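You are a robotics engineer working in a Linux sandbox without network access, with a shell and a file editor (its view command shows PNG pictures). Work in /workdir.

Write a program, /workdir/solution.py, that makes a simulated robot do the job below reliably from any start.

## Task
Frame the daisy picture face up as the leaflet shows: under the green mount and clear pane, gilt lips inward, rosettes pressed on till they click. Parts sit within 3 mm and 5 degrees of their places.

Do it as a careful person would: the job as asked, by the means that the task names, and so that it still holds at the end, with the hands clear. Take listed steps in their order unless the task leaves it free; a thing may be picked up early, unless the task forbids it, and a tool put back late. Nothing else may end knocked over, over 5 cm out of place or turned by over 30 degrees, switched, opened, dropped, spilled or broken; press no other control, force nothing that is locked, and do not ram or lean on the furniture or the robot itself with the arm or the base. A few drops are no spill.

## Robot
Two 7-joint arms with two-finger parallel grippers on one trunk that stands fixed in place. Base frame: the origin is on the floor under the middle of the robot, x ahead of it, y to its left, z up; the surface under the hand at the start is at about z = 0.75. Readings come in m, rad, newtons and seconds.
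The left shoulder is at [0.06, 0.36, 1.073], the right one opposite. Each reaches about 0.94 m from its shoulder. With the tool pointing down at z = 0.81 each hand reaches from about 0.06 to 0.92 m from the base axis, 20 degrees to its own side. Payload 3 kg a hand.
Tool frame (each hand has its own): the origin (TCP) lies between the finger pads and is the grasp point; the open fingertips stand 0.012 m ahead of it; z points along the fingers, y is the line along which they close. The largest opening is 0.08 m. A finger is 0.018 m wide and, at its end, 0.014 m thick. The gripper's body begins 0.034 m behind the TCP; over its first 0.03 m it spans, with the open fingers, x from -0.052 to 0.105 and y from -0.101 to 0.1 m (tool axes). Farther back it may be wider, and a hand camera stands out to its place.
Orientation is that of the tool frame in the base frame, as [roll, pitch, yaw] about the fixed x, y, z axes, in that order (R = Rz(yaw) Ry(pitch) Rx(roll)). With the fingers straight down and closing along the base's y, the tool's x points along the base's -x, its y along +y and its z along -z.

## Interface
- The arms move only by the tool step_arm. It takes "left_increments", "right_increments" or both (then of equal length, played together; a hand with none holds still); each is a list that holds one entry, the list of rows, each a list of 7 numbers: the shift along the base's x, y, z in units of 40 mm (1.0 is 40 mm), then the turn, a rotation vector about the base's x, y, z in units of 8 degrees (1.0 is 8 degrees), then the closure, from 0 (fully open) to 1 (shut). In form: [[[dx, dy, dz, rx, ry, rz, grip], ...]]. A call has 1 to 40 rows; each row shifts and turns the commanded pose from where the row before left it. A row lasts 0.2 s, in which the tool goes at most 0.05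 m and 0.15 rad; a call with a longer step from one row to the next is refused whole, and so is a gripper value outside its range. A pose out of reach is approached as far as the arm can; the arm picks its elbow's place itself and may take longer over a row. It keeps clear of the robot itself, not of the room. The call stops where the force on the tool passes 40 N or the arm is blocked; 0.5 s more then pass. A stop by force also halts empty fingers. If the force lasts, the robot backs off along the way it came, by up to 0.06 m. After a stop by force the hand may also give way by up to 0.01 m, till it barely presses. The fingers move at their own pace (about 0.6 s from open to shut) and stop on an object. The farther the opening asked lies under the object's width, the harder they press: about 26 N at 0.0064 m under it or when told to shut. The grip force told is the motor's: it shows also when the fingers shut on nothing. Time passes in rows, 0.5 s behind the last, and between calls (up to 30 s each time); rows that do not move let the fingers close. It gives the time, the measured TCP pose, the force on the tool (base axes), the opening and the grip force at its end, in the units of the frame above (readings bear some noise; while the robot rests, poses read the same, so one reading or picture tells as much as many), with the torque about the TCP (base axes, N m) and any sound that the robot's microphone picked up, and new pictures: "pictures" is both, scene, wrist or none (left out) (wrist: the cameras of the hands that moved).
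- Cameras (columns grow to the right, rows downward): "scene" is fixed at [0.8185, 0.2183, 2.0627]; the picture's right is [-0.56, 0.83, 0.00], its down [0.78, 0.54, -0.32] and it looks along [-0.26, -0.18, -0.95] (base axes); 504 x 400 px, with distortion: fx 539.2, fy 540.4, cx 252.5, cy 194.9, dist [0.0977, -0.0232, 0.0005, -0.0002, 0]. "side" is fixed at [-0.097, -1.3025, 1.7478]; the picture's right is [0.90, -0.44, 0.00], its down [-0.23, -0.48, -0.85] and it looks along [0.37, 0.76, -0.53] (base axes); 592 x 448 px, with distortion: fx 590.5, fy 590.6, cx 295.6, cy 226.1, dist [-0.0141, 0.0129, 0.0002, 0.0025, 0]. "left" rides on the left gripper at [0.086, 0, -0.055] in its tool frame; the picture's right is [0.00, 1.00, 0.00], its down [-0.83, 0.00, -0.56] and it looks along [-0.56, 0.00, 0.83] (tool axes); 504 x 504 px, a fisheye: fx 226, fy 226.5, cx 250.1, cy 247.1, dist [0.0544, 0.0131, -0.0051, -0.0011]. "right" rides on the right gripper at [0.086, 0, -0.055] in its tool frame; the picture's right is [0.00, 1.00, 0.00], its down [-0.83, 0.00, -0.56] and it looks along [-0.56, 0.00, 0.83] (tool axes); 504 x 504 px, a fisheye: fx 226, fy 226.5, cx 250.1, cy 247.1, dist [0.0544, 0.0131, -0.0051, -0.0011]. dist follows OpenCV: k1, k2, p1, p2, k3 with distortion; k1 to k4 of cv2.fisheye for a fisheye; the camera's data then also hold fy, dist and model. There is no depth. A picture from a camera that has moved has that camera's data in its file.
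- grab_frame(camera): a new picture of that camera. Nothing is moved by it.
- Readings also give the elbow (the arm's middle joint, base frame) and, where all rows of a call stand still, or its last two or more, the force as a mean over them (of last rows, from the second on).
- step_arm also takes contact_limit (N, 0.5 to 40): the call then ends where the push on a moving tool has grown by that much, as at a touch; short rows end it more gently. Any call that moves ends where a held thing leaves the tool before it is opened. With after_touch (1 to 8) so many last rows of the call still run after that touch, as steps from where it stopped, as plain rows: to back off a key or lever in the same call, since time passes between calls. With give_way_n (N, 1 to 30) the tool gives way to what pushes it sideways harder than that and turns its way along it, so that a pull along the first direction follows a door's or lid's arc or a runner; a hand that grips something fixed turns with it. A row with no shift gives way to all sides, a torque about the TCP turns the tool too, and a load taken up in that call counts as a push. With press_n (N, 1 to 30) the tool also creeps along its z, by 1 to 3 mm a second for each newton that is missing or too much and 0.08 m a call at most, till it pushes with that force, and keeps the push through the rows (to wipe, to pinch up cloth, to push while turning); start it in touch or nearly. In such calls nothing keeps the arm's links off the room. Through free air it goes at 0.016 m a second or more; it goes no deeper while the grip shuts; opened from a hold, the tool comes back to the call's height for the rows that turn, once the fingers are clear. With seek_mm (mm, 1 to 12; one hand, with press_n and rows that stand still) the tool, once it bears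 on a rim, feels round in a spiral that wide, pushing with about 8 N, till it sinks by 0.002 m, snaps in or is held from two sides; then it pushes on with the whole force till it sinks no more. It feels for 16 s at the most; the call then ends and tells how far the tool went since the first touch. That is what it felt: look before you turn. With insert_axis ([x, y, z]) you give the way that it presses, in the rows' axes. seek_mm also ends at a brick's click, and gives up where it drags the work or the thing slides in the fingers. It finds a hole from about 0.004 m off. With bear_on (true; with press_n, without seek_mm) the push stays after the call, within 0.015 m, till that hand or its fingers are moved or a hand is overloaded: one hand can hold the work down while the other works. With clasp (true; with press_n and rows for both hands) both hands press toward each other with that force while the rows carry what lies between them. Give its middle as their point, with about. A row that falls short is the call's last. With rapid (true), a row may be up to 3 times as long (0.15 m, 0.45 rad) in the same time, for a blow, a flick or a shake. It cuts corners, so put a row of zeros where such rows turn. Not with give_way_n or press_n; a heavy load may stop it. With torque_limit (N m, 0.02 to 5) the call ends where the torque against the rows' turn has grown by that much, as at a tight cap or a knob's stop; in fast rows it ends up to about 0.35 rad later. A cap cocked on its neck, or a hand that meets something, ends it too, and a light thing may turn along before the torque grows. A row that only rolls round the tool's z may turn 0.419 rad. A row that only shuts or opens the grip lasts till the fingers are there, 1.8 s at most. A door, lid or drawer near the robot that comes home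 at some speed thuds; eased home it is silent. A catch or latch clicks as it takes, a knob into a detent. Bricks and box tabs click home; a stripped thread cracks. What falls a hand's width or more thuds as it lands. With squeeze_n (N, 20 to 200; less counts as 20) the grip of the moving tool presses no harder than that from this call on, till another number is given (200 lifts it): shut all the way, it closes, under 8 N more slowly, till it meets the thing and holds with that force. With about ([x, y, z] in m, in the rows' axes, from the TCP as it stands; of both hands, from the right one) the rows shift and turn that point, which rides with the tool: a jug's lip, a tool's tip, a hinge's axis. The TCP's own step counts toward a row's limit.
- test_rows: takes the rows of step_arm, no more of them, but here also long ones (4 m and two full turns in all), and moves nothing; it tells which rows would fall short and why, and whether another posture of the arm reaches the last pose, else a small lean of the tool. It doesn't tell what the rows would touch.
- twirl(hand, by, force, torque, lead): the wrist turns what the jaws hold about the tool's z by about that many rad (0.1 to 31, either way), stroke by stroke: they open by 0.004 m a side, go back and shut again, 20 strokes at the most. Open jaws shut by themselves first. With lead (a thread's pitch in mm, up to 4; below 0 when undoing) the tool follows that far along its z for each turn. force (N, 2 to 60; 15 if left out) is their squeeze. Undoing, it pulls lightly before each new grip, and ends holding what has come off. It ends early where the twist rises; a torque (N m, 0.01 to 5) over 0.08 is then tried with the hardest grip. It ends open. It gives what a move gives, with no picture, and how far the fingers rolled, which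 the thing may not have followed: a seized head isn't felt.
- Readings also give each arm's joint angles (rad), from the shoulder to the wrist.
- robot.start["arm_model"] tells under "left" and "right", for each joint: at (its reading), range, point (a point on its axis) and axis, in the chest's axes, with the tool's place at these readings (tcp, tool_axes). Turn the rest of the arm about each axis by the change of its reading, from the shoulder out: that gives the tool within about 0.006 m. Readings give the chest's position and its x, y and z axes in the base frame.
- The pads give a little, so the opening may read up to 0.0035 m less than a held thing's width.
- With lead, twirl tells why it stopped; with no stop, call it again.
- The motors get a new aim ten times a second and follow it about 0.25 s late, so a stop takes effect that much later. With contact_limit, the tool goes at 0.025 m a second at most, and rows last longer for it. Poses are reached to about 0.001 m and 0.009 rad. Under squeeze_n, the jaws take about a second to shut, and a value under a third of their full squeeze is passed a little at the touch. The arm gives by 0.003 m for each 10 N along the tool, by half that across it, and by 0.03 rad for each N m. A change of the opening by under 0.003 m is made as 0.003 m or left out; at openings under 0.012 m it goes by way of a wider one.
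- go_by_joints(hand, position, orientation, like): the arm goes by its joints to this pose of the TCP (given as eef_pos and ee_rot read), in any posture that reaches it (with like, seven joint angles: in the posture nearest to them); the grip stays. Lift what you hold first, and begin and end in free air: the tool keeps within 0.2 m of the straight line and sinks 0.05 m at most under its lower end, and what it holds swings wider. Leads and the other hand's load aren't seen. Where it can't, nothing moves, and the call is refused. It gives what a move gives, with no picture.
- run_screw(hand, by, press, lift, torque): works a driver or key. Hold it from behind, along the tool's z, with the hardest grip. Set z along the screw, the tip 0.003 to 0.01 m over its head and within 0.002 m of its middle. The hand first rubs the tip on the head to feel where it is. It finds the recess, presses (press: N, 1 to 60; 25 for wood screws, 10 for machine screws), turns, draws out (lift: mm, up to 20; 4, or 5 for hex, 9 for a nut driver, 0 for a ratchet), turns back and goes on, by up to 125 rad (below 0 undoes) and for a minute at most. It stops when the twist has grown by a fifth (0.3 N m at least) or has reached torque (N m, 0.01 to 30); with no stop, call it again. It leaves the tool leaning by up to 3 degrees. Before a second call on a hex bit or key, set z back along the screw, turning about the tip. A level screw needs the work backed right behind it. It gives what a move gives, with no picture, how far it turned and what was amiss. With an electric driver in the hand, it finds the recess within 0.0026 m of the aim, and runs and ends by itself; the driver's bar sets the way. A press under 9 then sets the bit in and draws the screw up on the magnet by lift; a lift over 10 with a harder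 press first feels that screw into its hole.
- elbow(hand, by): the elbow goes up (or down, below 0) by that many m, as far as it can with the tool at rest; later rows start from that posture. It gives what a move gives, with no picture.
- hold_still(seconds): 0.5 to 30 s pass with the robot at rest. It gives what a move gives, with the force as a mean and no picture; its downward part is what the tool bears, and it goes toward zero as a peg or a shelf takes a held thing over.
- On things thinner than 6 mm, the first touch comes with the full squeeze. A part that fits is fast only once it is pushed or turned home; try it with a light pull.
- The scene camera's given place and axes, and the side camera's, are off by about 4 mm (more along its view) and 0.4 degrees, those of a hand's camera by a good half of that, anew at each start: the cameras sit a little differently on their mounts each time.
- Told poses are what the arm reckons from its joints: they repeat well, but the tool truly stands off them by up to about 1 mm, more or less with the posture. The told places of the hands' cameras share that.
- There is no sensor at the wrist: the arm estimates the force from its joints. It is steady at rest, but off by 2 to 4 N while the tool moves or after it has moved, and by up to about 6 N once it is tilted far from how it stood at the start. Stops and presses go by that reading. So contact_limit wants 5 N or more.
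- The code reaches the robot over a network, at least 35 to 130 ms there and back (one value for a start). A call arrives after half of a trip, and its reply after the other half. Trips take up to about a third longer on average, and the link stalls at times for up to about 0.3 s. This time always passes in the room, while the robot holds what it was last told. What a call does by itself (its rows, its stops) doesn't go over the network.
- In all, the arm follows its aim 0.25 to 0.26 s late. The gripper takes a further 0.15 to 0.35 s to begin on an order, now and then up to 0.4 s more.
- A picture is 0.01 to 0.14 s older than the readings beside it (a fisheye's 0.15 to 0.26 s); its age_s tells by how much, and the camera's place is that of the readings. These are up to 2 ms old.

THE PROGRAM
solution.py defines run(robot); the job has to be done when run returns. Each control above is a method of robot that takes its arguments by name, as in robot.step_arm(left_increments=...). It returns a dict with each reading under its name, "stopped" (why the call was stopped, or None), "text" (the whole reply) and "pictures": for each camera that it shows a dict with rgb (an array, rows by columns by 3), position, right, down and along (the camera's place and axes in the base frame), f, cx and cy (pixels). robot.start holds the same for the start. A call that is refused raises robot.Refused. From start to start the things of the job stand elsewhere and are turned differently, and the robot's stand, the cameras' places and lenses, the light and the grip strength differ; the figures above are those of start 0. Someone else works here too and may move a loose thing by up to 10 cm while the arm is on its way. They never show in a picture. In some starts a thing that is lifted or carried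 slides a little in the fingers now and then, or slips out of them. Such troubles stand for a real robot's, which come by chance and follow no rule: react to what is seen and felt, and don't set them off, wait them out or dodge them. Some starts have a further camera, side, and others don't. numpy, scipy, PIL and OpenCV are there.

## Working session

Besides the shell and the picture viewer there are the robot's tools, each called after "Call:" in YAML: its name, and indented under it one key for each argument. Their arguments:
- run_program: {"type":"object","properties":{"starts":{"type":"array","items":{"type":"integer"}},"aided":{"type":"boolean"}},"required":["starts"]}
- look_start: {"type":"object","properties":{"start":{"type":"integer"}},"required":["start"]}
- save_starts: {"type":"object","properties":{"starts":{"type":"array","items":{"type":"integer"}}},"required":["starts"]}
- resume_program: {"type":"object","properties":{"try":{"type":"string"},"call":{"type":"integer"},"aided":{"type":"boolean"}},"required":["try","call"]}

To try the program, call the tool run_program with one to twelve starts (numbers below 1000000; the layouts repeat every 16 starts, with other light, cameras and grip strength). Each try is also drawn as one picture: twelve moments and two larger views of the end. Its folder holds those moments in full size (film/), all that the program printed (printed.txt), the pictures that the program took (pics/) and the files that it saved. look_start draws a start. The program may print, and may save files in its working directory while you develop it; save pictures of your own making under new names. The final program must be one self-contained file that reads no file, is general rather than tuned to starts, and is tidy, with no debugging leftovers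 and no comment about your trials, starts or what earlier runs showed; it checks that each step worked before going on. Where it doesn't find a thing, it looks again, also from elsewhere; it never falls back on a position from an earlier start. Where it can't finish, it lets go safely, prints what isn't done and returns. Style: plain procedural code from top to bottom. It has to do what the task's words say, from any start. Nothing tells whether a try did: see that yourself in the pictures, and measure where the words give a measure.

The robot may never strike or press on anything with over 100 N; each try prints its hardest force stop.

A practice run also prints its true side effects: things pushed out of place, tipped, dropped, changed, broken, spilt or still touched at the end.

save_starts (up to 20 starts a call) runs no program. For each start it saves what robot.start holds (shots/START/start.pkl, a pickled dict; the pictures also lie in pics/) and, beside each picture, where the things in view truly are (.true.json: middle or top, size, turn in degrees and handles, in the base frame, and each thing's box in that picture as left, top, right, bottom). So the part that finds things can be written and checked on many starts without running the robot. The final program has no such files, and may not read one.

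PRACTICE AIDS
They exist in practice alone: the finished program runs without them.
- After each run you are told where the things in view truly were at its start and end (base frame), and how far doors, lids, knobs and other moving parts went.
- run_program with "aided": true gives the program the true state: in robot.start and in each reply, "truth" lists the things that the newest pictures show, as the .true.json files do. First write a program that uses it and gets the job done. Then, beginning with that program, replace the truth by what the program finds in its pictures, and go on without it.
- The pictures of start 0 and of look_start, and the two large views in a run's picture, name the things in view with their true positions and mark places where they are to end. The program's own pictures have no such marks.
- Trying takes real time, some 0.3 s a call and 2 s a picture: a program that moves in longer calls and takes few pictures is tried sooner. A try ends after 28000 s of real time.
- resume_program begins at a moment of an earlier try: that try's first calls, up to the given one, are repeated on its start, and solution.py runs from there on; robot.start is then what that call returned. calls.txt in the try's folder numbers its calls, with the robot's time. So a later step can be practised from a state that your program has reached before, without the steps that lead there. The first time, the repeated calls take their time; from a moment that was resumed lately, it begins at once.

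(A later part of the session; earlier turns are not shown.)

Call:
run_program:
  starts: [157,158,159,160,161,162,163,164,165,166,167,168]

```text
start 157: the program ran to its end; ended at 818 s after 451 calls; force stops 0; side effects: none; picture: runs/088_start157/film.png
truly, at the start (base frame, m): frame back middle [0.575, 0.07, 0.775], turned -90.0 degrees; finished daisy picture middle [0.565, 0.269, 0.851], turned 90.0 degrees; window mount middle [0.565, 0.324, 0.851], turned -90.0 degrees; acrylic pane middle [0.565, 0.369, 0.851], turned 90.0 degrees; long frame rail middle [0.724, -0.193, 0.769], turned -11.0 degrees; long frame rail middle [0.575, -0.165, 0.769], turned -90.0 degrees; short frame rail middle [0.463, -0.067, 0.769], turned 10.0 degrees; short frame rail middle [0.465, -0.165, 0.769], turned -90.0 degrees; corner rosette middle [0.424, 0.338, 0.768], turned 156.0 degrees; corner rosette middle [0.398, -0.221, 0.764], turned 67.0 degrees; corner rosette middle [0.619, -0.126, 0.768], turned -85.0 degrees; corner rosette middle [0.409, -0.17, 0.768], turned -22.0 degrees; leaflet middle [0.822, 0.07, 0.895], turned -90.0 degrees; framing drawing board middle [0.665, 0.07, 0.773], turned -90.0 degrees
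truly, at the end (base frame, m): frame back middle [0.574, 0.07, 0.775], turned -89.0 degrees; finished daisy picture middle [0.574, 0.069, 0.769], turned -89.0 degrees; window mount middle [0.574, 0.069, 0.771], turned -89.0 degrees; acrylic pane middle [0.574, 0.07, 0.773], turned -89.0 degrees; long frame rail middle [0.505, 0.068, 0.775], turned 91.0 degrees; long frame rail middle [0.643, 0.071, 0.775], turned -89.0 degrees; short frame rail middle [0.576, -0.019, 0.775], turned -179.0 degrees; short frame rail middle [0.573, 0.159, 0.775], turned 1.0 degrees; corner rosette middle [0.503, 0.158, 0.789], turned 142.0 degrees; corner rosette middle [0.642, 0.16, 0.789], turned 97.0 degrees; corner rosette middle [0.645, -0.018, 0.789], turned -70.0 degrees; corner rosette middle [0.506, -0.021, 0.789], turned -7.0 degrees; daisy card set middle [0.69, -0.607, 0.759], turned -93.0 degrees
Setback: the part slipped out of the fingers
The picture is framed.

start 158: the program ran to its end; ended at 889 s after 472 calls; force stops 0; side effects: none; picture: runs/088_start158/film.png
truly, at the start (base frame, m): frame back middle [0.475, -0.03, 0.775], turned -90.0 degrees; finished daisy picture middle [0.465, 0.168, 0.851], turned 90.0 degrees; window mount middle [0.465, 0.224, 0.851], turned -90.0 degrees; acrylic pane middle [0.465, 0.268, 0.851], turned 90.0 degrees; long frame rail middle [0.573, -0.34, 0.769], turned 77.0 degrees; long frame rail middle [0.467, -0.22, 0.769], turned 84.0 degrees; short frame rail middle [0.42, -0.265, 0.769], turned -90.0 degrees; short frame rail middle [0.348, -0.279, 0.769], turned -123.0 degrees; corner rosette middle [0.32, 0.176, 0.768], turned 114.0 degrees; corner rosette middle [0.341, 0.002, 0.768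], turned -90.0 degrees; corner rosette middle [0.296, -0.038, 0.763], turned 109.0 degrees; corner rosette middle [0.334, -0.1, 0.768], turned 6.0 degrees; leaflet middle [0.722, -0.03, 0.895], turned -90.0 degrees; framing drawing board middle [0.565, -0.03, 0.773], turned -90.0 degrees
truly, at the end (base frame, m): frame back middle [0.475, -0.03, 0.775], turned -90.0 degrees; finished daisy picture middle [0.475, -0.031, 0.769], turned -90.0 degrees; window mount middle [0.475, -0.031, 0.771], turned -90.0 degrees; acrylic pane middle [0.476, -0.031, 0.773], turned -90.0 degrees; long frame rail middle [0.544, -0.03, 0.775], turned -90.0 degrees; long frame rail middle [0.406, -0.03, 0.775], turned 90.0 degrees; short frame rail middle [0.476, 0.058, 0.775], turned 0.0 degrees; short frame rail middle [0.475, -0.119, 0.775], turned -180.0 degrees; corner rosette middle [0.545, 0.059, 0.789], turned 114.0 degrees; corner rosette middle [0.406, 0.059, 0.789], turned -91.0 degrees; corner rosette middle [0.545, -0.12, 0.789], turned 126.0 degrees; corner rosette middle [0.406, -0.12, 0.789], turned 9.0 degrees; daisy card set middle [0.59, -0.707, 0.759], turned -93.0 degrees; red paint tin middle [0.69, -0.707, 0.76], turned -87.0 degrees; teal gift box left front ear middle [0.609, -0.81, 0.751], turned to 0.0 degrees (shut 90.0, open 0.0)
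truly, parts that move: teal gift box left front ear turns from 90 (shut) to 0 (open) degrees: 0 at the start, 0 to 0 on the way, 0 at the end
Setback: the rosette is not where it was seen
The picture is framed.

start 159: the program ran to its end; ended at 775 s after 430 calls; force stops 0; side effects: none; picture: runs/088_start159/film.png
truly, at the start (base frame, m): frame back middle [0.675, -0.03, 0.775], turned -90.0 degrees; finished daisy picture middle [0.665, 0.169, 0.851], turned 90.0 degrees; window mount middle [0.665, 0.224, 0.851], turned -90.0 degrees; acrylic pane middle [0.665, 0.269, 0.851], turned 90.0 degrees; long frame rail middle [0.73, -0.265, 0.769], turned -90.0 degrees; long frame rail middle [0.675, -0.265, 0.769], turned -90.0 degrees; short frame rail middle [0.571, -0.207, 0.769], turned -19.0 degrees; short frame rail middle [0.559, -0.327, 0.769], turned 91.0 degrees; corner rosette middle [0.518, 0.056, 0.768], turned 85.0 degrees; corner rosette middle [0.498, 0.008, 0.764], turned -157.0 degrees; corner rosette middle [0.51, -0.087, 0.768], turned 148.0 degrees; corner rosette middle [0.626, -0.276, 0.768], turned 12.0 degrees; framing drawing board middle [0.765, -0.03, 0.773], turned -90.0 degrees; leaflet middle [0.922, -0.03, 0.895], turned -90.0 degrees
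truly, at the end (base frame, m): frame back middle [0.674, -0.03, 0.775], turned -90.0 degrees; finished daisy picture middle [0.674, -0.031, 0.769], turned -90.0 degrees; window mount middle [0.673, -0.031, 0.771], turned -90.0 degrees; acrylic pane middle [0.674, -0.031, 0.773], turned -90.0 degrees; long frame rail middle [0.743, -0.03, 0.775], turned -90.0 degrees; long frame rail middle [0.605, -0.031, 0.775], turned 90.0 degrees; short frame rail middle [0.674, -0.119, 0.775], turned -180.0 degrees; short frame rail middle [0.674, 0.059, 0.775], turned 0.0 degrees; corner rosette middle [0.604, 0.059, 0.789], turned 85.0 degrees; corner rosette middle [0.743, 0.059, 0.789], turned -146.0 degrees; corner rosette middle [0.604, -0.12, 0.789], turned 149.0 degrees; corner rosette middle [0.743, -0.12, 0.789], turned 27.0 degrees
The picture is framed.

start 160: the program ran to its end; ended at 808 s after 454 calls; force stops 0; side effects: none; picture: runs/088_start160/film.png
truly, at the start (base frame, m): frame back middle [0.625, -0.03, 0.775], turned -90.0 degrees; finished daisy picture middle [0.615, 0.168, 0.851], turned 90.0 degrees; window mount middle [0.615, 0.224, 0.851], turned -90.0 degrees; acrylic pane middle [0.615, 0.268, 0.851], turned 90.0 degrees; long frame rail middle [0.68, -0.265, 0.769], turned -90.0 degrees; long frame rail middle [0.518, -0.358, 0.769], turned 176.0 degrees; short frame rail middle [0.563, -0.221, 0.769], turned -100.0 degrees; short frame rail middle [0.515, -0.265, 0.769], turned -90.0 degrees; corner rosette middle [0.446, 0.094, 0.763], turned -108.0 degrees; corner rosette middle [0.447, -0.066, 0.764], turned 141.0 degrees; corner rosette middle [0.634, -0.236, 0.768], turned 4.0 degrees; corner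 rosette middle [0.467, -0.182, 0.768], turned 103.0 degrees; framing drawing board middle [0.715, -0.03, 0.773], turned -90.0 degrees
truly, at the end (base frame, m): frame back middle [0.625, -0.029, 0.775], turned -89.0 degrees; finished daisy picture middle [0.625, -0.03, 0.769], turned -89.0 degrees; window mount middle [0.624, -0.03, 0.771], turned -89.0 degrees; acrylic pane middle [0.626, -0.03, 0.773], turned -89.0 degrees; long frame rail middle [0.694, -0.028, 0.775], turned -89.0 degrees; long frame rail middle [0.556, -0.03, 0.775], turned 91.0 degrees; short frame rail middle [0.627, -0.118, 0.775], turned -179.0 degrees; short frame rail middle [0.624, 0.06, 0.775], turned 1.0 degrees; corner rosette middle [0.554, 0.059, 0.789], turned -112.0 degrees; corner rosette middle [0.693, 0.061, 0.789], turned 151.0 degrees; corner rosette middle [0.696, -0.118, 0.789], turned 20.0 degrees; corner rosette middle [0.557, -0.12, 0.789], turned 103.0 degrees
The picture is framed.

start 161: the program ran to its end; ended at 802 s after 435 calls; force stops 0; side effects: none; picture: runs/088_start161/film.png
truly, at the start (base frame, m): frame back middle [0.525, 0.02, 0.775], turned -90.0 degrees; finished daisy picture middle [0.515, 0.219, 0.851], turned 90.0 degrees; window mount middle [0.515, 0.274, 0.851], turned -90.0 degrees; acrylic pane middle [0.515, 0.319, 0.851], turned 90.0 degrees; long frame rail middle [0.649, -0.228, 0.769], turned 171.0 degrees; long frame rail middle [0.545, -0.119, 0.769], turned 4.0 degrees; short frame rail middle [0.47, -0.215, 0.769], turned -90.0 degrees; short frame rail middle [0.381, -0.194, 0.769], turned 125.0 degrees; corner rosette middle [0.365, 0.166, 0.768], turned 109.0 degrees; corner rosette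 middle [0.349, 0.069, 0.765], turned -86.0 degrees; corner rosette middle [0.367, -0.007, 0.768], turned -172.0 degrees; corner rosette middle [0.375, -0.075, 0.768], turned -132.0 degrees; framing drawing board middle [0.615, 0.02, 0.773], turned -90.0 degrees; leaflet middle [0.772, 0.02, 0.895], turned -90.0 degrees
truly, at the end (base frame, m): frame back middle [0.524, 0.019, 0.775], turned -90.0 degrees; finished daisy picture middle [0.523, 0.018, 0.769], turned -90.0 degrees; window mount middle [0.523, 0.019, 0.771], turned -90.0 degrees; acrylic pane middle [0.523, 0.019, 0.773], turned -90.0 degrees; long frame rail middle [0.593, 0.02, 0.775], turned -90.0 degrees; long frame rail middle [0.455, 0.019, 0.775], turned 90.0 degrees; short frame rail middle [0.524, -0.07, 0.775], turned -180.0 degrees; short frame rail middle [0.523, 0.108, 0.775], turned 0.0 degrees; corner rosette middle [0.454, 0.108, 0.789], turned 110.0 degrees; corner rosette middle [0.593, 0.109, 0.789], turned -68.0 degrees; corner rosette middle [0.594, -0.07, 0.789], turned -157.0 degrees; corner rosette middle [0.455, -0.071, 0.789], turned -119.0 degrees; daisy card set middle [0.64, -0.657, 0.759], turned -93.0 degrees; teal gift box left front ear middle [0.659, -0.759, 0.751], turned to 0.0 degrees (shut 90.0, open 0.0)
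truly, parts that move: teal gift box left front ear turns from 90 (shut) to 0 (open) degrees: 0 at the start, 0 to 0 on the way, 0 at the end
The picture is framed.

start 162: the program ran to its end; ended at 791 s after 443 calls; force stops 0; side effects: none; picture: runs/088_start162/film.png
truly, at the start (base frame, m): frame back middle [0.625, 0.07, 0.775], turned -90.0 degrees; finished daisy picture middle [0.615, 0.268, 0.851], turned 90.0 degrees; window mount middle [0.615, 0.324, 0.851], turned -90.0 degrees; acrylic pane middle [0.615, 0.368, 0.851], turned 90.0 degrees; long frame rail middle [0.758, -0.207, 0.769], turned 10.0 degrees; long frame rail middle [0.625, -0.165, 0.769], turned -90.0 degrees; short frame rail middle [0.57, -0.165, 0.769], turned -90.0 degrees; short frame rail middle [0.499, -0.224, 0.769], turned -69.0 degrees; corner rosette middle [0.496, 0.241, 0.768], turned 113.0 degrees; corner rosette middle [0.495, -0.019, 0.768], turned -104.0 degrees; corner rosette middle [0.464, 0.048, 0.768], turned 47.0 degrees; corner rosette middle [0.676, -0.108, 0.768], turned 127.0 degrees; framing drawing board middle [0.715, 0.07, 0.773], turned -90.0 degrees; leaflet middle [0.872, 0.07, 0.895], turned -90.0 degrees
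truly, at the end (base frame, m): frame back middle [0.624, 0.069, 0.775], turned -90.0 degrees; finished daisy picture middle [0.624, 0.068, 0.769], turned -90.0 degrees; window mount middle [0.623, 0.068, 0.771], turned -90.0 degrees; acrylic pane middle [0.623, 0.068, 0.773], turned -90.0 degrees; long frame rail middle [0.555, 0.069, 0.775], turned 90.0 degrees; long frame rail middle [0.693, 0.069, 0.775], turned -90.0 degrees; short frame rail middle [0.624, -0.02, 0.775], turned 180.0 degrees; short frame rail middle [0.624, 0.158, 0.775], turned 0.0 degrees; corner rosette middle [0.554, 0.158, 0.789], turned 113.0 degrees; corner rosette middle [0.554, -0.021, 0.789], turned -104.0 degrees; corner rosette middle [0.693, 0.158, 0.789], turned 62.0 degrees; corner rosette middle [0.693, -0.021, 0.789], turned 120.0 degrees; daisy card set middle [0.74, -0.607, 0.759], turned -93.0 degrees
Setback: the rosette is not where it was seen
The picture is framed.

start 163: the program ran to its end; ended at 749 s after 430 calls; force stops 0; side effects: none; picture: runs/088_start163/film.png
truly, at the start (base frame, m): frame back middle [0.525, 0.07, 0.775], turned -90.0 degrees; finished daisy picture middle [0.515, 0.269, 0.851], turned 90.0 degrees; window mount middle [0.515, 0.324, 0.851], turned -90.0 degrees; acrylic pane middle [0.515, 0.369, 0.851], turned 90.0 degrees; long frame rail middle [0.628, -0.239, 0.769], turned 20.0 degrees; long frame rail middle [0.525, -0.165, 0.769], turned -90.0 degrees; short frame rail middle [0.457, -0.152, 0.769], turned -124.0 degrees; short frame rail middle [0.361, -0.208, 0.769], turned 107.0 degrees; corner rosette middle [0.396, 0.233, 0.768], turned 26.0 degrees; corner rosette middle [0.384, -0.022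, 0.768], turned -180.0 degrees; corner rosette middle [0.464, -0.067, 0.768], turned 86.0 degrees; corner rosette middle [0.347, -0.114, 0.763], turned -151.0 degrees; leaflet middle [0.772, 0.07, 0.895], turned -90.0 degrees; framing drawing board middle [0.615, 0.07, 0.773], turned -90.0 degrees
truly, at the end (base frame, m): frame back middle [0.524, 0.071, 0.775], turned -90.0 degrees; finished daisy picture middle [0.524, 0.07, 0.769], turned -90.0 degrees; window mount middle [0.524, 0.07, 0.771], turned -90.0 degrees; acrylic pane middle [0.524, 0.07, 0.773], turned -90.0 degrees; long frame rail middle [0.455, 0.071, 0.775], turned 90.0 degrees; long frame rail middle [0.593, 0.071, 0.775], turned -90.0 degrees; short frame rail middle [0.525, -0.018, 0.775], turned -180.0 degrees; short frame rail middle [0.524, 0.16, 0.775], turned 1.0 degrees; corner rosette middle [0.454, 0.16, 0.789], turned 27.0 degrees; corner rosette middle [0.594, -0.018, 0.789], turned -165.0 degrees; corner rosette middle [0.455, -0.019, 0.789], turned 72.0 degrees; corner rosette middle [0.593, 0.161, 0.789], turned -128.0 degrees; daisy card set middle [0.64, -0.607, 0.759], turned -93.0 degrees; teal gift box left front ear middle [0.659, -0.709, 0.751], turned to 0.0 degrees (shut 90.0, open 0.0); red paint tin middle [0.74, -0.607, 0.76], turned -87.0 degrees
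truly, parts that move: teal gift box left front ear turns from 90 (shut) to 0 (open) degrees: 0 at the start, 0 to 0 on the way, 0 at the end
The picture is framed.

start 164: the program ran to its end; ended at 748 s after 432 calls; force stops 0; side effects: none; picture: runs/088_start164/film.png
truly, at the start (base frame, m): frame back middle [0.575, -0.08, 0.775], turned -90.0 degrees; finished daisy picture middle [0.565, 0.119, 0.851], turned 90.0 degrees; window mount middle [0.565, 0.174, 0.851], turned -90.0 degrees; acrylic pane middle [0.565, 0.219, 0.851], turned 90.0 degrees; long frame rail middle [0.645, -0.342, 0.769], turned 94.0 degrees; long frame rail middle [0.565, -0.342, 0.769], turned 88.0 degrees; short frame rail middle [0.514, -0.298, 0.769], turned -77.0 degrees; short frame rail middle [0.465, -0.315, 0.769], turned -90.0 degrees; corner rosette middle [0.461, 0.282, 0.756], turned -51.0 degrees; corner rosette middle [0.434, -0.06, 0.768], turned -176.0 degrees; corner rosette middle [0.417, -0.321, 0.768], turned 166.0 degrees; corner rosette middle [0.398, -0.123, 0.764], turned 106.0 degrees; framing drawing board middle [0.665, -0.08, 0.773], turned -90.0 degrees; leaflet middle [0.822, -0.08, 0.895], turned -90.0 degrees
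truly, at the end (base frame, m): frame back middle [0.575, -0.079, 0.775], turned -89.0 degrees; finished daisy picture middle [0.575, -0.08, 0.769], turned -89.0 degrees; window mount middle [0.575, -0.08, 0.771], turned -89.0 degrees; acrylic pane middle [0.576, -0.08, 0.773], turned -89.0 degrees; long frame rail middle [0.506, -0.08, 0.775], turned 90.0 degrees; long frame rail middle [0.644, -0.079, 0.775], turned -90.0 degrees; short frame rail middle [0.576, -0.168, 0.775], turned -180.0 degrees; short frame rail middle [0.575, 0.01, 0.775], turned 0.0 degrees; corner rosette middle [0.644, 0.011, 0.789], turned -78.0 degrees; corner rosette middle [0.505, 0.01, 0.789], turned -174.0 degrees; corner rosette middle [0.507, -0.169, 0.789], turned -178.0 degrees; corner rosette middle [0.646, -0.168, 0.789], turned 98.0 degrees
The picture is framed.

start 165: the program ran to its end; ended at 880 s after 484 calls; force stops 0; side effects: none; picture: runs/088_start165/film.png
truly, at the start (base frame, m): frame back middle [0.625, -0.08, 0.775], turned -90.0 degrees; finished daisy picture middle [0.615, 0.119, 0.851], turned 90.0 degrees; window mount middle [0.615, 0.174, 0.851], turned -90.0 degrees; acrylic pane middle [0.615, 0.219, 0.851], turned 90.0 degrees; long frame rail middle [0.693, -0.289, 0.769], turned -104.0 degrees; long frame rail middle [0.628, -0.387, 0.769], turned -83.0 degrees; short frame rail middle [0.568, -0.394, 0.769], turned 100.0 degrees; short frame rail middle [0.496, -0.359, 0.769], turned -116.0 degrees; corner rosette middle [0.649, 0.28, 0.756], turned 25.0 degrees; corner rosette middle [0.449, -0.2, 0.765], turned -2.0 degrees; corner rosette middle [0.512, -0.192, 0.768], turned 90.0 degrees; corner rosette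 middle [0.557, -0.25, 0.768], turned 162.0 degrees; framing drawing board middle [0.715, -0.08, 0.773], turned -90.0 degrees
truly, at the end (base frame, m): frame back middle [0.626, -0.079, 0.775], turned -90.0 degrees; finished daisy picture middle [0.625, -0.08, 0.769], turned -90.0 degrees; window mount middle [0.625, -0.08, 0.771], turned -90.0 degrees; acrylic pane middle [0.626, -0.08, 0.773], turned -90.0 degrees; long frame rail middle [0.557, -0.079, 0.775], turned 90.0 degrees; long frame rail middle [0.695, -0.079, 0.775], turned -90.0 degrees; short frame rail middle [0.626, -0.168, 0.775], turned 180.0 degrees; short frame rail middle [0.626, 0.01, 0.775], turned 0.0 degrees; corner rosette middle [0.695, 0.01, 0.789], turned -5.0 degrees; corner rosette middle [0.556, 0.011, 0.789], turned 13.0 degrees; corner rosette middle [0.556, -0.168, 0.789], turned 90.0 degrees; corner rosette middle [0.695, -0.169, 0.789], turned 162.0 degrees
Setback: the rosette is not where it was seen
The picture is framed.

start 166: the program ran to its end; ended at 910 s after 499 calls; force stops 0; side effects: none; picture: runs/088_start166/film.png
truly, at the start (base frame, m): frame back middle [0.525, 0.07, 0.775], turned -90.0 degrees; finished daisy picture middle [0.515, 0.268, 0.851], turned 90.0 degrees; window mount middle [0.515, 0.324, 0.851], turned -90.0 degrees; acrylic pane middle [0.515, 0.368, 0.851], turned 90.0 degrees; long frame rail middle [0.638, -0.241, 0.769], turned 76.0 degrees; long frame rail middle [0.525, -0.165, 0.769], turned -90.0 degrees; short frame rail middle [0.47, -0.165, 0.769], turned -90.0 degrees; short frame rail middle [0.415, -0.165, 0.769], turned -90.0 degrees; corner rosette middle [0.654, 0.416, 0.756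], turned -41.0 degrees; corner rosette middle [0.391, 0.102, 0.768], turned -90.0 degrees; corner rosette middle [0.356, 0.029, 0.768], turned 116.0 degrees; corner rosette middle [0.382, -0.064, 0.768], turned -60.0 degrees; leaflet middle [0.772, 0.07, 0.895], turned -90.0 degrees; framing drawing board middle [0.615, 0.07, 0.773], turned -90.0 degrees
truly, at the end (base frame, m): frame back middle [0.525, 0.07, 0.775], turned -90.0 degrees; finished daisy picture middle [0.525, 0.069, 0.769], turned -90.0 degrees; window mount middle [0.525, 0.069, 0.771], turned -90.0 degrees; acrylic pane middle [0.524, 0.069, 0.773], turned -90.0 degrees; long frame rail middle [0.456, 0.07, 0.775], turned 90.0 degrees; long frame rail middle [0.594, 0.069, 0.775], turned -90.0 degrees; short frame rail middle [0.525, -0.019, 0.775], turned 180.0 degrees; short frame rail middle [0.525, 0.159, 0.775], turned 0.0 degrees; corner rosette middle [0.595, 0.159, 0.789], turned -85.0 degrees; corner rosette middle [0.456, 0.16, 0.789], turned -90.0 degrees; corner rosette middle [0.594, -0.02, 0.789], turned 131.0 degrees; corner rosette middle [0.455, -0.019, 0.789], turned -63.0 degrees; daisy card set middle [0.64, -0.607, 0.759], turned -93.0 degrees; teal gift box left front ear middle [0.659, -0.71, 0.751], turned to 0.0 degrees (shut 90.0, open 0.0); red paint tin middle [0.74, -0.607, 0.76], turned -87.0 degrees
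truly, parts that move: teal gift box left front ear turns from 90 (shut) to 0 (open) degrees: 0 at the start, 0 to 0 on the way, 0 at the end
Setback: the part slipped out of the fingers
Setback: the part slipped out of the fingers
The picture is framed.

start 167: the program ran to its end; ended at 884 s after 472 calls; force stops 0; side effects: none; picture: runs/088_start167/film.png
truly, at the start (base frame, m): frame back middle [0.475, -0.03, 0.775], turned -90.0 degrees; finished daisy picture middle [0.465, 0.169, 0.851], turned 90.0 degrees; window mount middle [0.465, 0.224, 0.851], turned -90.0 degrees; acrylic pane middle [0.465, 0.269, 0.851], turned 90.0 degrees; long frame rail middle [0.585, -0.311, 0.769], turned 95.0 degrees; long frame rail middle [0.475, -0.265, 0.769], turned -90.0 degrees; short frame rail middle [0.42, -0.265, 0.769], turned -90.0 degrees; short frame rail middle [0.326, -0.27, 0.769], turned 123.0 degrees; corner rosette middle [0.508, 0.116, 0.768], turned 94.0 degrees; corner rosette middle [0.298, 0.03, 0.764], turned -90.0 degrees; corner rosette middle [0.341, -0.061, 0.768], turned -90.0 degrees; corner rosette middle [0.368, -0.358, 0.768], turned -138.0 degrees; leaflet middle [0.722, -0.03, 0.895], turned -90.0 degrees; framing drawing board middle [0.565, -0.03, 0.773], turned -90.0 degrees
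truly, at the end (base frame, m): frame back middle [0.475, -0.029, 0.775], turned -89.0 degrees; finished daisy picture middle [0.475, -0.03, 0.769], turned -89.0 degrees; window mount middle [0.474, -0.03, 0.771], turned -89.0 degrees; acrylic pane middle [0.475, -0.03, 0.773], turned -89.0 degrees; long frame rail middle [0.406, -0.031, 0.775], turned 90.0 degrees; long frame rail middle [0.544, -0.028, 0.775], turned -89.0 degrees; short frame rail middle [0.474, 0.06, 0.775], turned 0.0 degrees; short frame rail middle [0.476, -0.119, 0.775], turned -180.0 degrees; corner rosette middle [0.544, 0.061, 0.789], turned 94.0 degrees; corner rosette middle [0.405, 0.059, 0.789], turned -90.0 degrees; corner rosette middle [0.407, -0.12, 0.789], turned -90.0 degrees; corner rosette middle [0.546, -0.118, 0.789], turned -108.0 degrees; daisy card set middle [0.59, -0.707, 0.759], turned -93.0 degrees; red paint tin middle [0.69, -0.707, 0.76], turned -87.0 degrees; teal gift box left front ear middle [0.609, -0.809, 0.751], turned to 0.0 degrees (shut 90.0, open 0.0)
truly, parts that move: teal gift box left front ear turns from 90 (shut) to 0 (open) degrees: 0 at the start, 0 to 0 on the way, 0 at the end
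Setback: the long rail is not where it was seen
The picture is framed.

start 168: the program ran to its end; ended at 817 s after 438 calls; force stops 0; side effects: none; picture: runs/088_start168/film.png
truly, at the start (base frame, m): frame back middle [0.625, 0.02, 0.775], turned -90.0 degrees; finished daisy picture middle [0.615, 0.219, 0.851], turned 90.0 degrees; window mount middle [0.615, 0.274, 0.851], turned -90.0 degrees; acrylic pane middle [0.615, 0.319, 0.851], turned 90.0 degrees; long frame rail middle [0.703, -0.31, 0.769], turned 69.0 degrees; long frame rail middle [0.578, -0.116, 0.769], turned 171.0 degrees; short frame rail middle [0.57, -0.215, 0.769], turned -90.0 degrees; short frame rail middle [0.471, -0.284, 0.769], turned 106.0 degrees; corner rosette middle [0.517, 0.288, 0.768], turned -179.0 degrees; corner rosette middle [0.477, 0.078, 0.768], turned -147.0 degrees; corner rosette middle [0.459, -0.011, 0.768], turned -113.0 degrees; corner rosette middle [0.448, -0.075, 0.764], turned 2.0 degrees; leaflet middle [0.872, 0.02, 0.895], turned -90.0 degrees; framing drawing board middle [0.715, 0.02, 0.773], turned -90.0 degrees
truly, at the end (base frame, m): frame back middle [0.626, 0.019, 0.775], turned -90.0 degrees; finished daisy picture middle [0.626, 0.018, 0.769], turned -90.0 degrees; window mount middle [0.626, 0.018, 0.771], turned -90.0 degrees; acrylic pane middle [0.625, 0.019, 0.773], turned -90.0 degrees; long frame rail middle [0.557, 0.018, 0.775], turned 90.0 degrees; long frame rail middle [0.694, 0.019, 0.775], turned -90.0 degrees; short frame rail middle [0.625, 0.108, 0.775], turned 0.0 degrees; short frame rail middle [0.626, -0.07, 0.775], turned -180.0 degrees; corner rosette middle [0.695, 0.108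, 0.789], turned 166.0 degrees; corner rosette middle [0.556, 0.108, 0.789], turned -148.0 degrees; corner rosette middle [0.556, -0.071, 0.789], turned -114.0 degrees; corner rosette middle [0.695, -0.071, 0.789], turned 13.0 degrees
The picture is framed.
```

View /workdir/runs/088_start166/film.png

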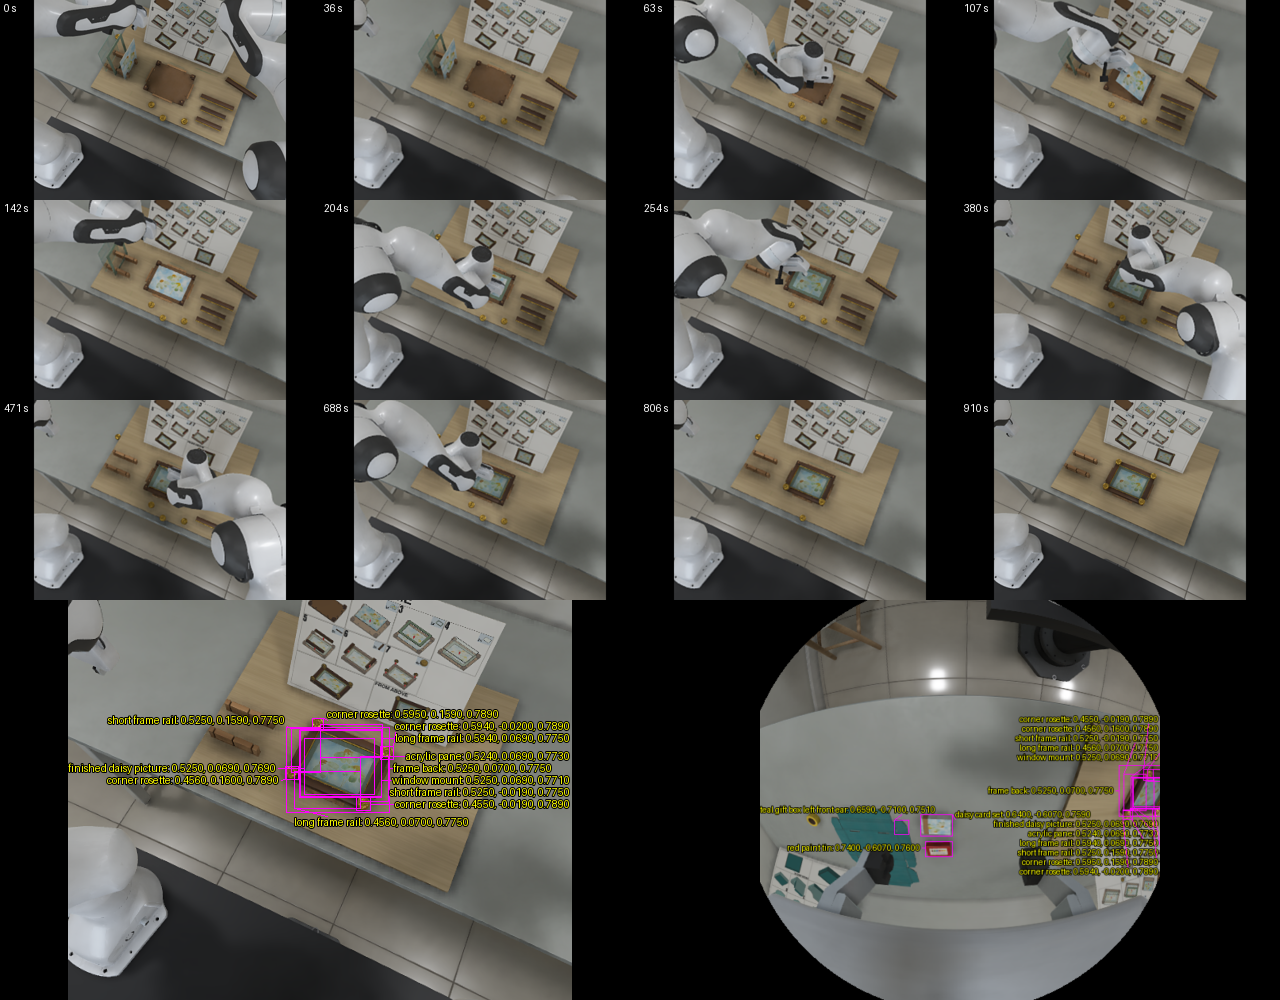

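```bash
cd /workdir; cp solution.py old/final_088.py; ls runs/088_start157; for d in runs/088_start*; do echo "$d: $(grep -c . $d/calls.txt) calls; $(tr '\n' '|' < $d/printed.txt)"; done; echo; grep -nE "open\(|imwrite|imread|pickle|np\.load|np\.save|truth|DEV|TODO|debug|time\.sleep" solution.py; echo "--- prints"; grep -n "print(" solution.py; echo "--- words"; grep -niE "start [0-9]|trial|earlier run|practice" solution.py; awk '{ if (length($0) > 132) n++ } END { print n+0, "long lines" }' solution.py
```

```text
calls.txt
film
film.png
pics
printed.txt
solution.py
runs/088_start157: 451 calls; Setback: the part slipped out of the fingers|The picture is framed.|
runs/088_start158: 472 calls; Setback: the rosette is not where it was seen|The picture is framed.|
runs/088_start159: 430 calls; The picture is framed.|
runs/088_start160: 454 calls; The picture is framed.|
runs/088_start161: 435 calls; The picture is framed.|
runs/088_start162: 443 calls; Setback: the rosette is not where it was seen|The picture is framed.|
runs/088_start163: 430 calls; The picture is framed.|
runs/088_start164: 432 calls; The picture is framed.|
runs/088_start165: 484 calls; Setback: the rosette is not where it was seen|The picture is framed.|
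runs/088_start166: 499 calls; Setback: the part slipped out of the fingers|Setback: the part slipped out of the fingers|The picture is framed.|
runs/088_start167: 472 calls; Setback: the long rail is not where it was seen|The picture is framed.|
runs/088_start168: 438 calls; The picture is framed.|

--- prints
817:    alone = gaps([footprint(dict(part, p=point, R=axes))], obstacles(part)[1:]).min() > 0.003
863:    if gaps([footprint(guess)], [footprint(part)]).min() > -0.004:
1125:def footprint(part):
1135:    return np.array(found + [footprint(part) for part in state['loose'] + seated() if part is not but])
1189:    high = [outline for outline in (footprint(other) for other in state['loose'] if other is not part) if outline[5] > level(0.01)]
1201:                blocked = high and gaps([footprint(goal), rectangle(position, (0.009, 0.03), yaw, 0)], high).min() < 0.001
1248:            useful = gaps([footprint(part)], [footprint(away_from)]).min() > 0.03
1316:    least = np.minimum(gaps([footprint(part)], others)[0] - 0.002, 0.004)
1328:            if not strays and not toward_edge and (gaps([footprint(dict(part, p=end))], others) >= least).all():
1355:    tops = [footprint(other)[5] for other in state['loose'] if other is not part]
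1382:        for other in sorted(state['loose'], key=lambda other: gaps([footprint(part)], [footprint(other)]).min()):
1383:            if other is not part and gaps([footprint(part)], [footprint(other)]).min() < 0.025:
1969:            print('While withdrawing:', setback)
2004:            print('Setback:', setback)
2016:    print('Not put in place: ' + ', '.join(still_to_do()) if still_to_do() else 'The picture is framed.')
--- words
0 long lines
```

```bash
cd /workdir; cmp solution.py runs/088_start168/solution.py && echo same; tail -n 5 runs/088_start166/calls.txt | cut -c1-220; echo; for d in runs/088_start*; do echo "$d clicks: $(grep -ci click $d/calls.txt) thuds: $(grep -ci thud $d/calls.txt)"; done; echo; grep -n -i "click" solution.py; echo; sed -n 1955,2016p solution.py
```

```text
same
495 898.6 s step_arm
496 903.4 s step_arm
497 904.5 s step_arm
498 908.5 s step_arm
499 910.4 s go_by_joints

runs/088_start157 clicks: 0 thuds: 0
runs/088_start158 clicks: 0 thuds: 0
runs/088_start159 clicks: 0 thuds: 0
runs/088_start160 clicks: 0 thuds: 0
runs/088_start161 clicks: 0 thuds: 0
runs/088_start162 clicks: 0 thuds: 0
runs/088_start163 clicks: 0 thuds: 0
runs/088_start164 clicks: 0 thuds: 0
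runs/088_start165 clicks: 0 thuds: 0
runs/088_start166 clicks: 0 thuds: 0
runs/088_start167 clicks: 0 thuds: 0
runs/088_start168 clicks: 0 thuds: 0

4:onto their pins with the gilt lips inward, and the four rosettes are pressed on till they click.
174:        state['clicked'] |= 'snap' in reading['text'] or 'click' in reading['text']
1892:    """Sets the rosette on its peg and presses it till it clicks."""
1896:    state['clicked'] = False
1900:    if not state['clicked']:
1902:    return state['clicked']
2012:                 clicked=False, mount={}, board_colour={}, frame=None, frames={}, laid=0, surveyed=False, upset=False,


# ---------------------------------------------------------------- the job

def withdraw():
    """Sets down whatever is still held, lets go and takes the hands away."""
    for hand in HANDS:
        if state['parked'][hand]:
            continue
        try:
            if state['opening'][hand] == 0 and width_held(hand) > 0.001:
                shift(hand, (level(TABLE) + TIP - tool(hand)[0][2]) * UP, step=0.004, contact_limit=5)
                set_opening(hand, width_held(hand) + 0.008)
            park(hand)
        except (Setback, state['robot'].Refused) as setback:
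            print('While withdrawing:', setback)


def still_to_do():
    sheets = [name for name, _ in SHEETS[state['laid']:]]
    return sheets + [kind for kind, seats in state['free'].items() for _ in seats]


def next_step():
    if 'right' not in state['frames']:
        find_frame('right')
    elif 'left' not in state['frames']:
        find_frame('left')
    elif state['upset']:
        check_frame()
        state.update(upset=False, surveyed=False)
    elif state['laid'] < len(SHEETS):
        put_in_sheet()
        untwist()
    elif not state['surveyed']:
        survey()
        untwist()
    else:
        fit_next(still_to_do()[0])


def work():
    """Goes on step by step, looking afresh after each setback, till the job is done or too much has gone wrong."""
    setbacks = 0
    for _ in range(MOST_STEPS):
        if not still_to_do() or setbacks > MOST_SETBACKS:
            return
        try:
            next_step()
        except (Setback, state['robot'].Refused) as setback:
            print('Setback:', setback)
            setbacks += 1
            state['upset'] = True
            withdraw()


def run(robot):
    state.update(robot=robot, reading=robot.start, opening=dict.fromkeys(HANDS, WIDE), parked=dict.fromkeys(HANDS, False),
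                 clicked=False, mount={}, board_colour={}, frame=None, frames={}, laid=0, surveyed=False, upset=False,
                 loose=[], failed=[], free={kind: list(seats) for kind, seats in SEATS.items()})
    work()
    withdraw()
    print('Not put in place: ' + ', '.join(still_to_do()) if still_to_do() else 'The picture is framed.')
```

```bash
cd /workdir; sed -n 1885,1953p solution.py
```

```text
        return False
    move(hand, pose(-0.0015, BLOCK - 0.003, 0.013), pose(-0.0015, BLOCK - 0.003), pose(0.0005, BLOCK - 0.004), step=0.0015, turn=1)
    lowest = max(0.0, len(SHEETS) * SHEET[2] + 0.0005 - (pose(0.0005, 0)[0][2] - TIP - level(0)))
    return comes_down(hand, pose(0.0005, lowest), 0.001)


def press_rosette(plan, held):
    """Sets the rosette on its peg and presses it till it clicks."""
    hand = plan['hand']
    attitude = (attitude_of(hand)[0], 0, 0)
    position = from_frame(plan['seat'][:3]) - tool_axes(attitude) @ held[0]
    state['clicked'] = False
    move(hand, (position + 0.012 * UP, attitude), step=0.005)
    settle(hand, position + 0.012 * UP, attitude)
    move(hand, (position - 0.002 * UP, attitude), step=0.001, contact_limit=6)
    if not state['clicked']:
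        play(hand, [[0.0] * 6 + [1.0]] * 5, press_n=28, seek_mm=4)
    return state['clicked']


def is_home(plan, yaw):
    """Feels whether a part is down on its seat, and if so counts it as done."""
    part, seat = plan['part'], plan['seat']
    if abs(feel_height(plan['hand'], from_frame(seat[:3]) + SIZE[part['kind']][2] / 2 * UP, yaw)) > 0.002:
        return False
    state['free'][part['kind']].remove(seat)
    state['loose'] = [other for other in state['loose'] if other is not part]
    return True


def put_on(plan):
    """Brings a part to its seat and feels that it is down; one that will not go on is put back."""
    hand, part, kind = plan['hand'], plan['part'], plan['part']['kind']
    height = pick_up(plan)
    position, yaw = carried_to(part, plan['grasp'], plan['point'], plan['turn'])
    for _ in range(3):
        carry(hand, position, yaw, height)
        if (press_rosette if kind == 'rosette' else lower_rail)(plan, look_at_held(plan)):
            break
    else:
        set_down(hand, kind, plan['grasp']['position'], plan['grasp']['yaw'], height)
        raise Setback(f'the {kind} does not go on')
    let_go(hand, kind)
    if not is_home(plan, yaw):
        raise Setback(f'the {kind} is not down on its seat')


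def press_home(plan):
    """Presses on a rosette that has come to sit on its peg."""
    hand, position, yaw = plan['hand'], plan['grasp']['position'], plan['grasp']['yaw']
    set_opening(hand, 0)
    travel(hand, position + 0.025 * UP, yaw)
    move(hand, (position - 0.003 * UP, (yaw, 0, 0)), step=0.0015, contact_limit=6)
    play(hand, [[0.0] * 6 + [1.0]] * 10, press_n=28)
    shift(hand, 0.03 * UP, step=0.012)
    if not is_home(plan, yaw):
        plan['part'].update(pressed=True, seen_by=set())


def fit_next(kind):
    """Takes one step toward seating the parts of one kind."""
    plan = choose(kind)
    state['failed'].append((plan['hand'], plan['grasp']))
    if plan['hand'] in plan['part']['seen_by']:
        plan['action'](plan)
        untwist()
    else:
        look_at_part(plan['hand'], plan['part'], plan['grasp'])
    state['failed'].pop()
```

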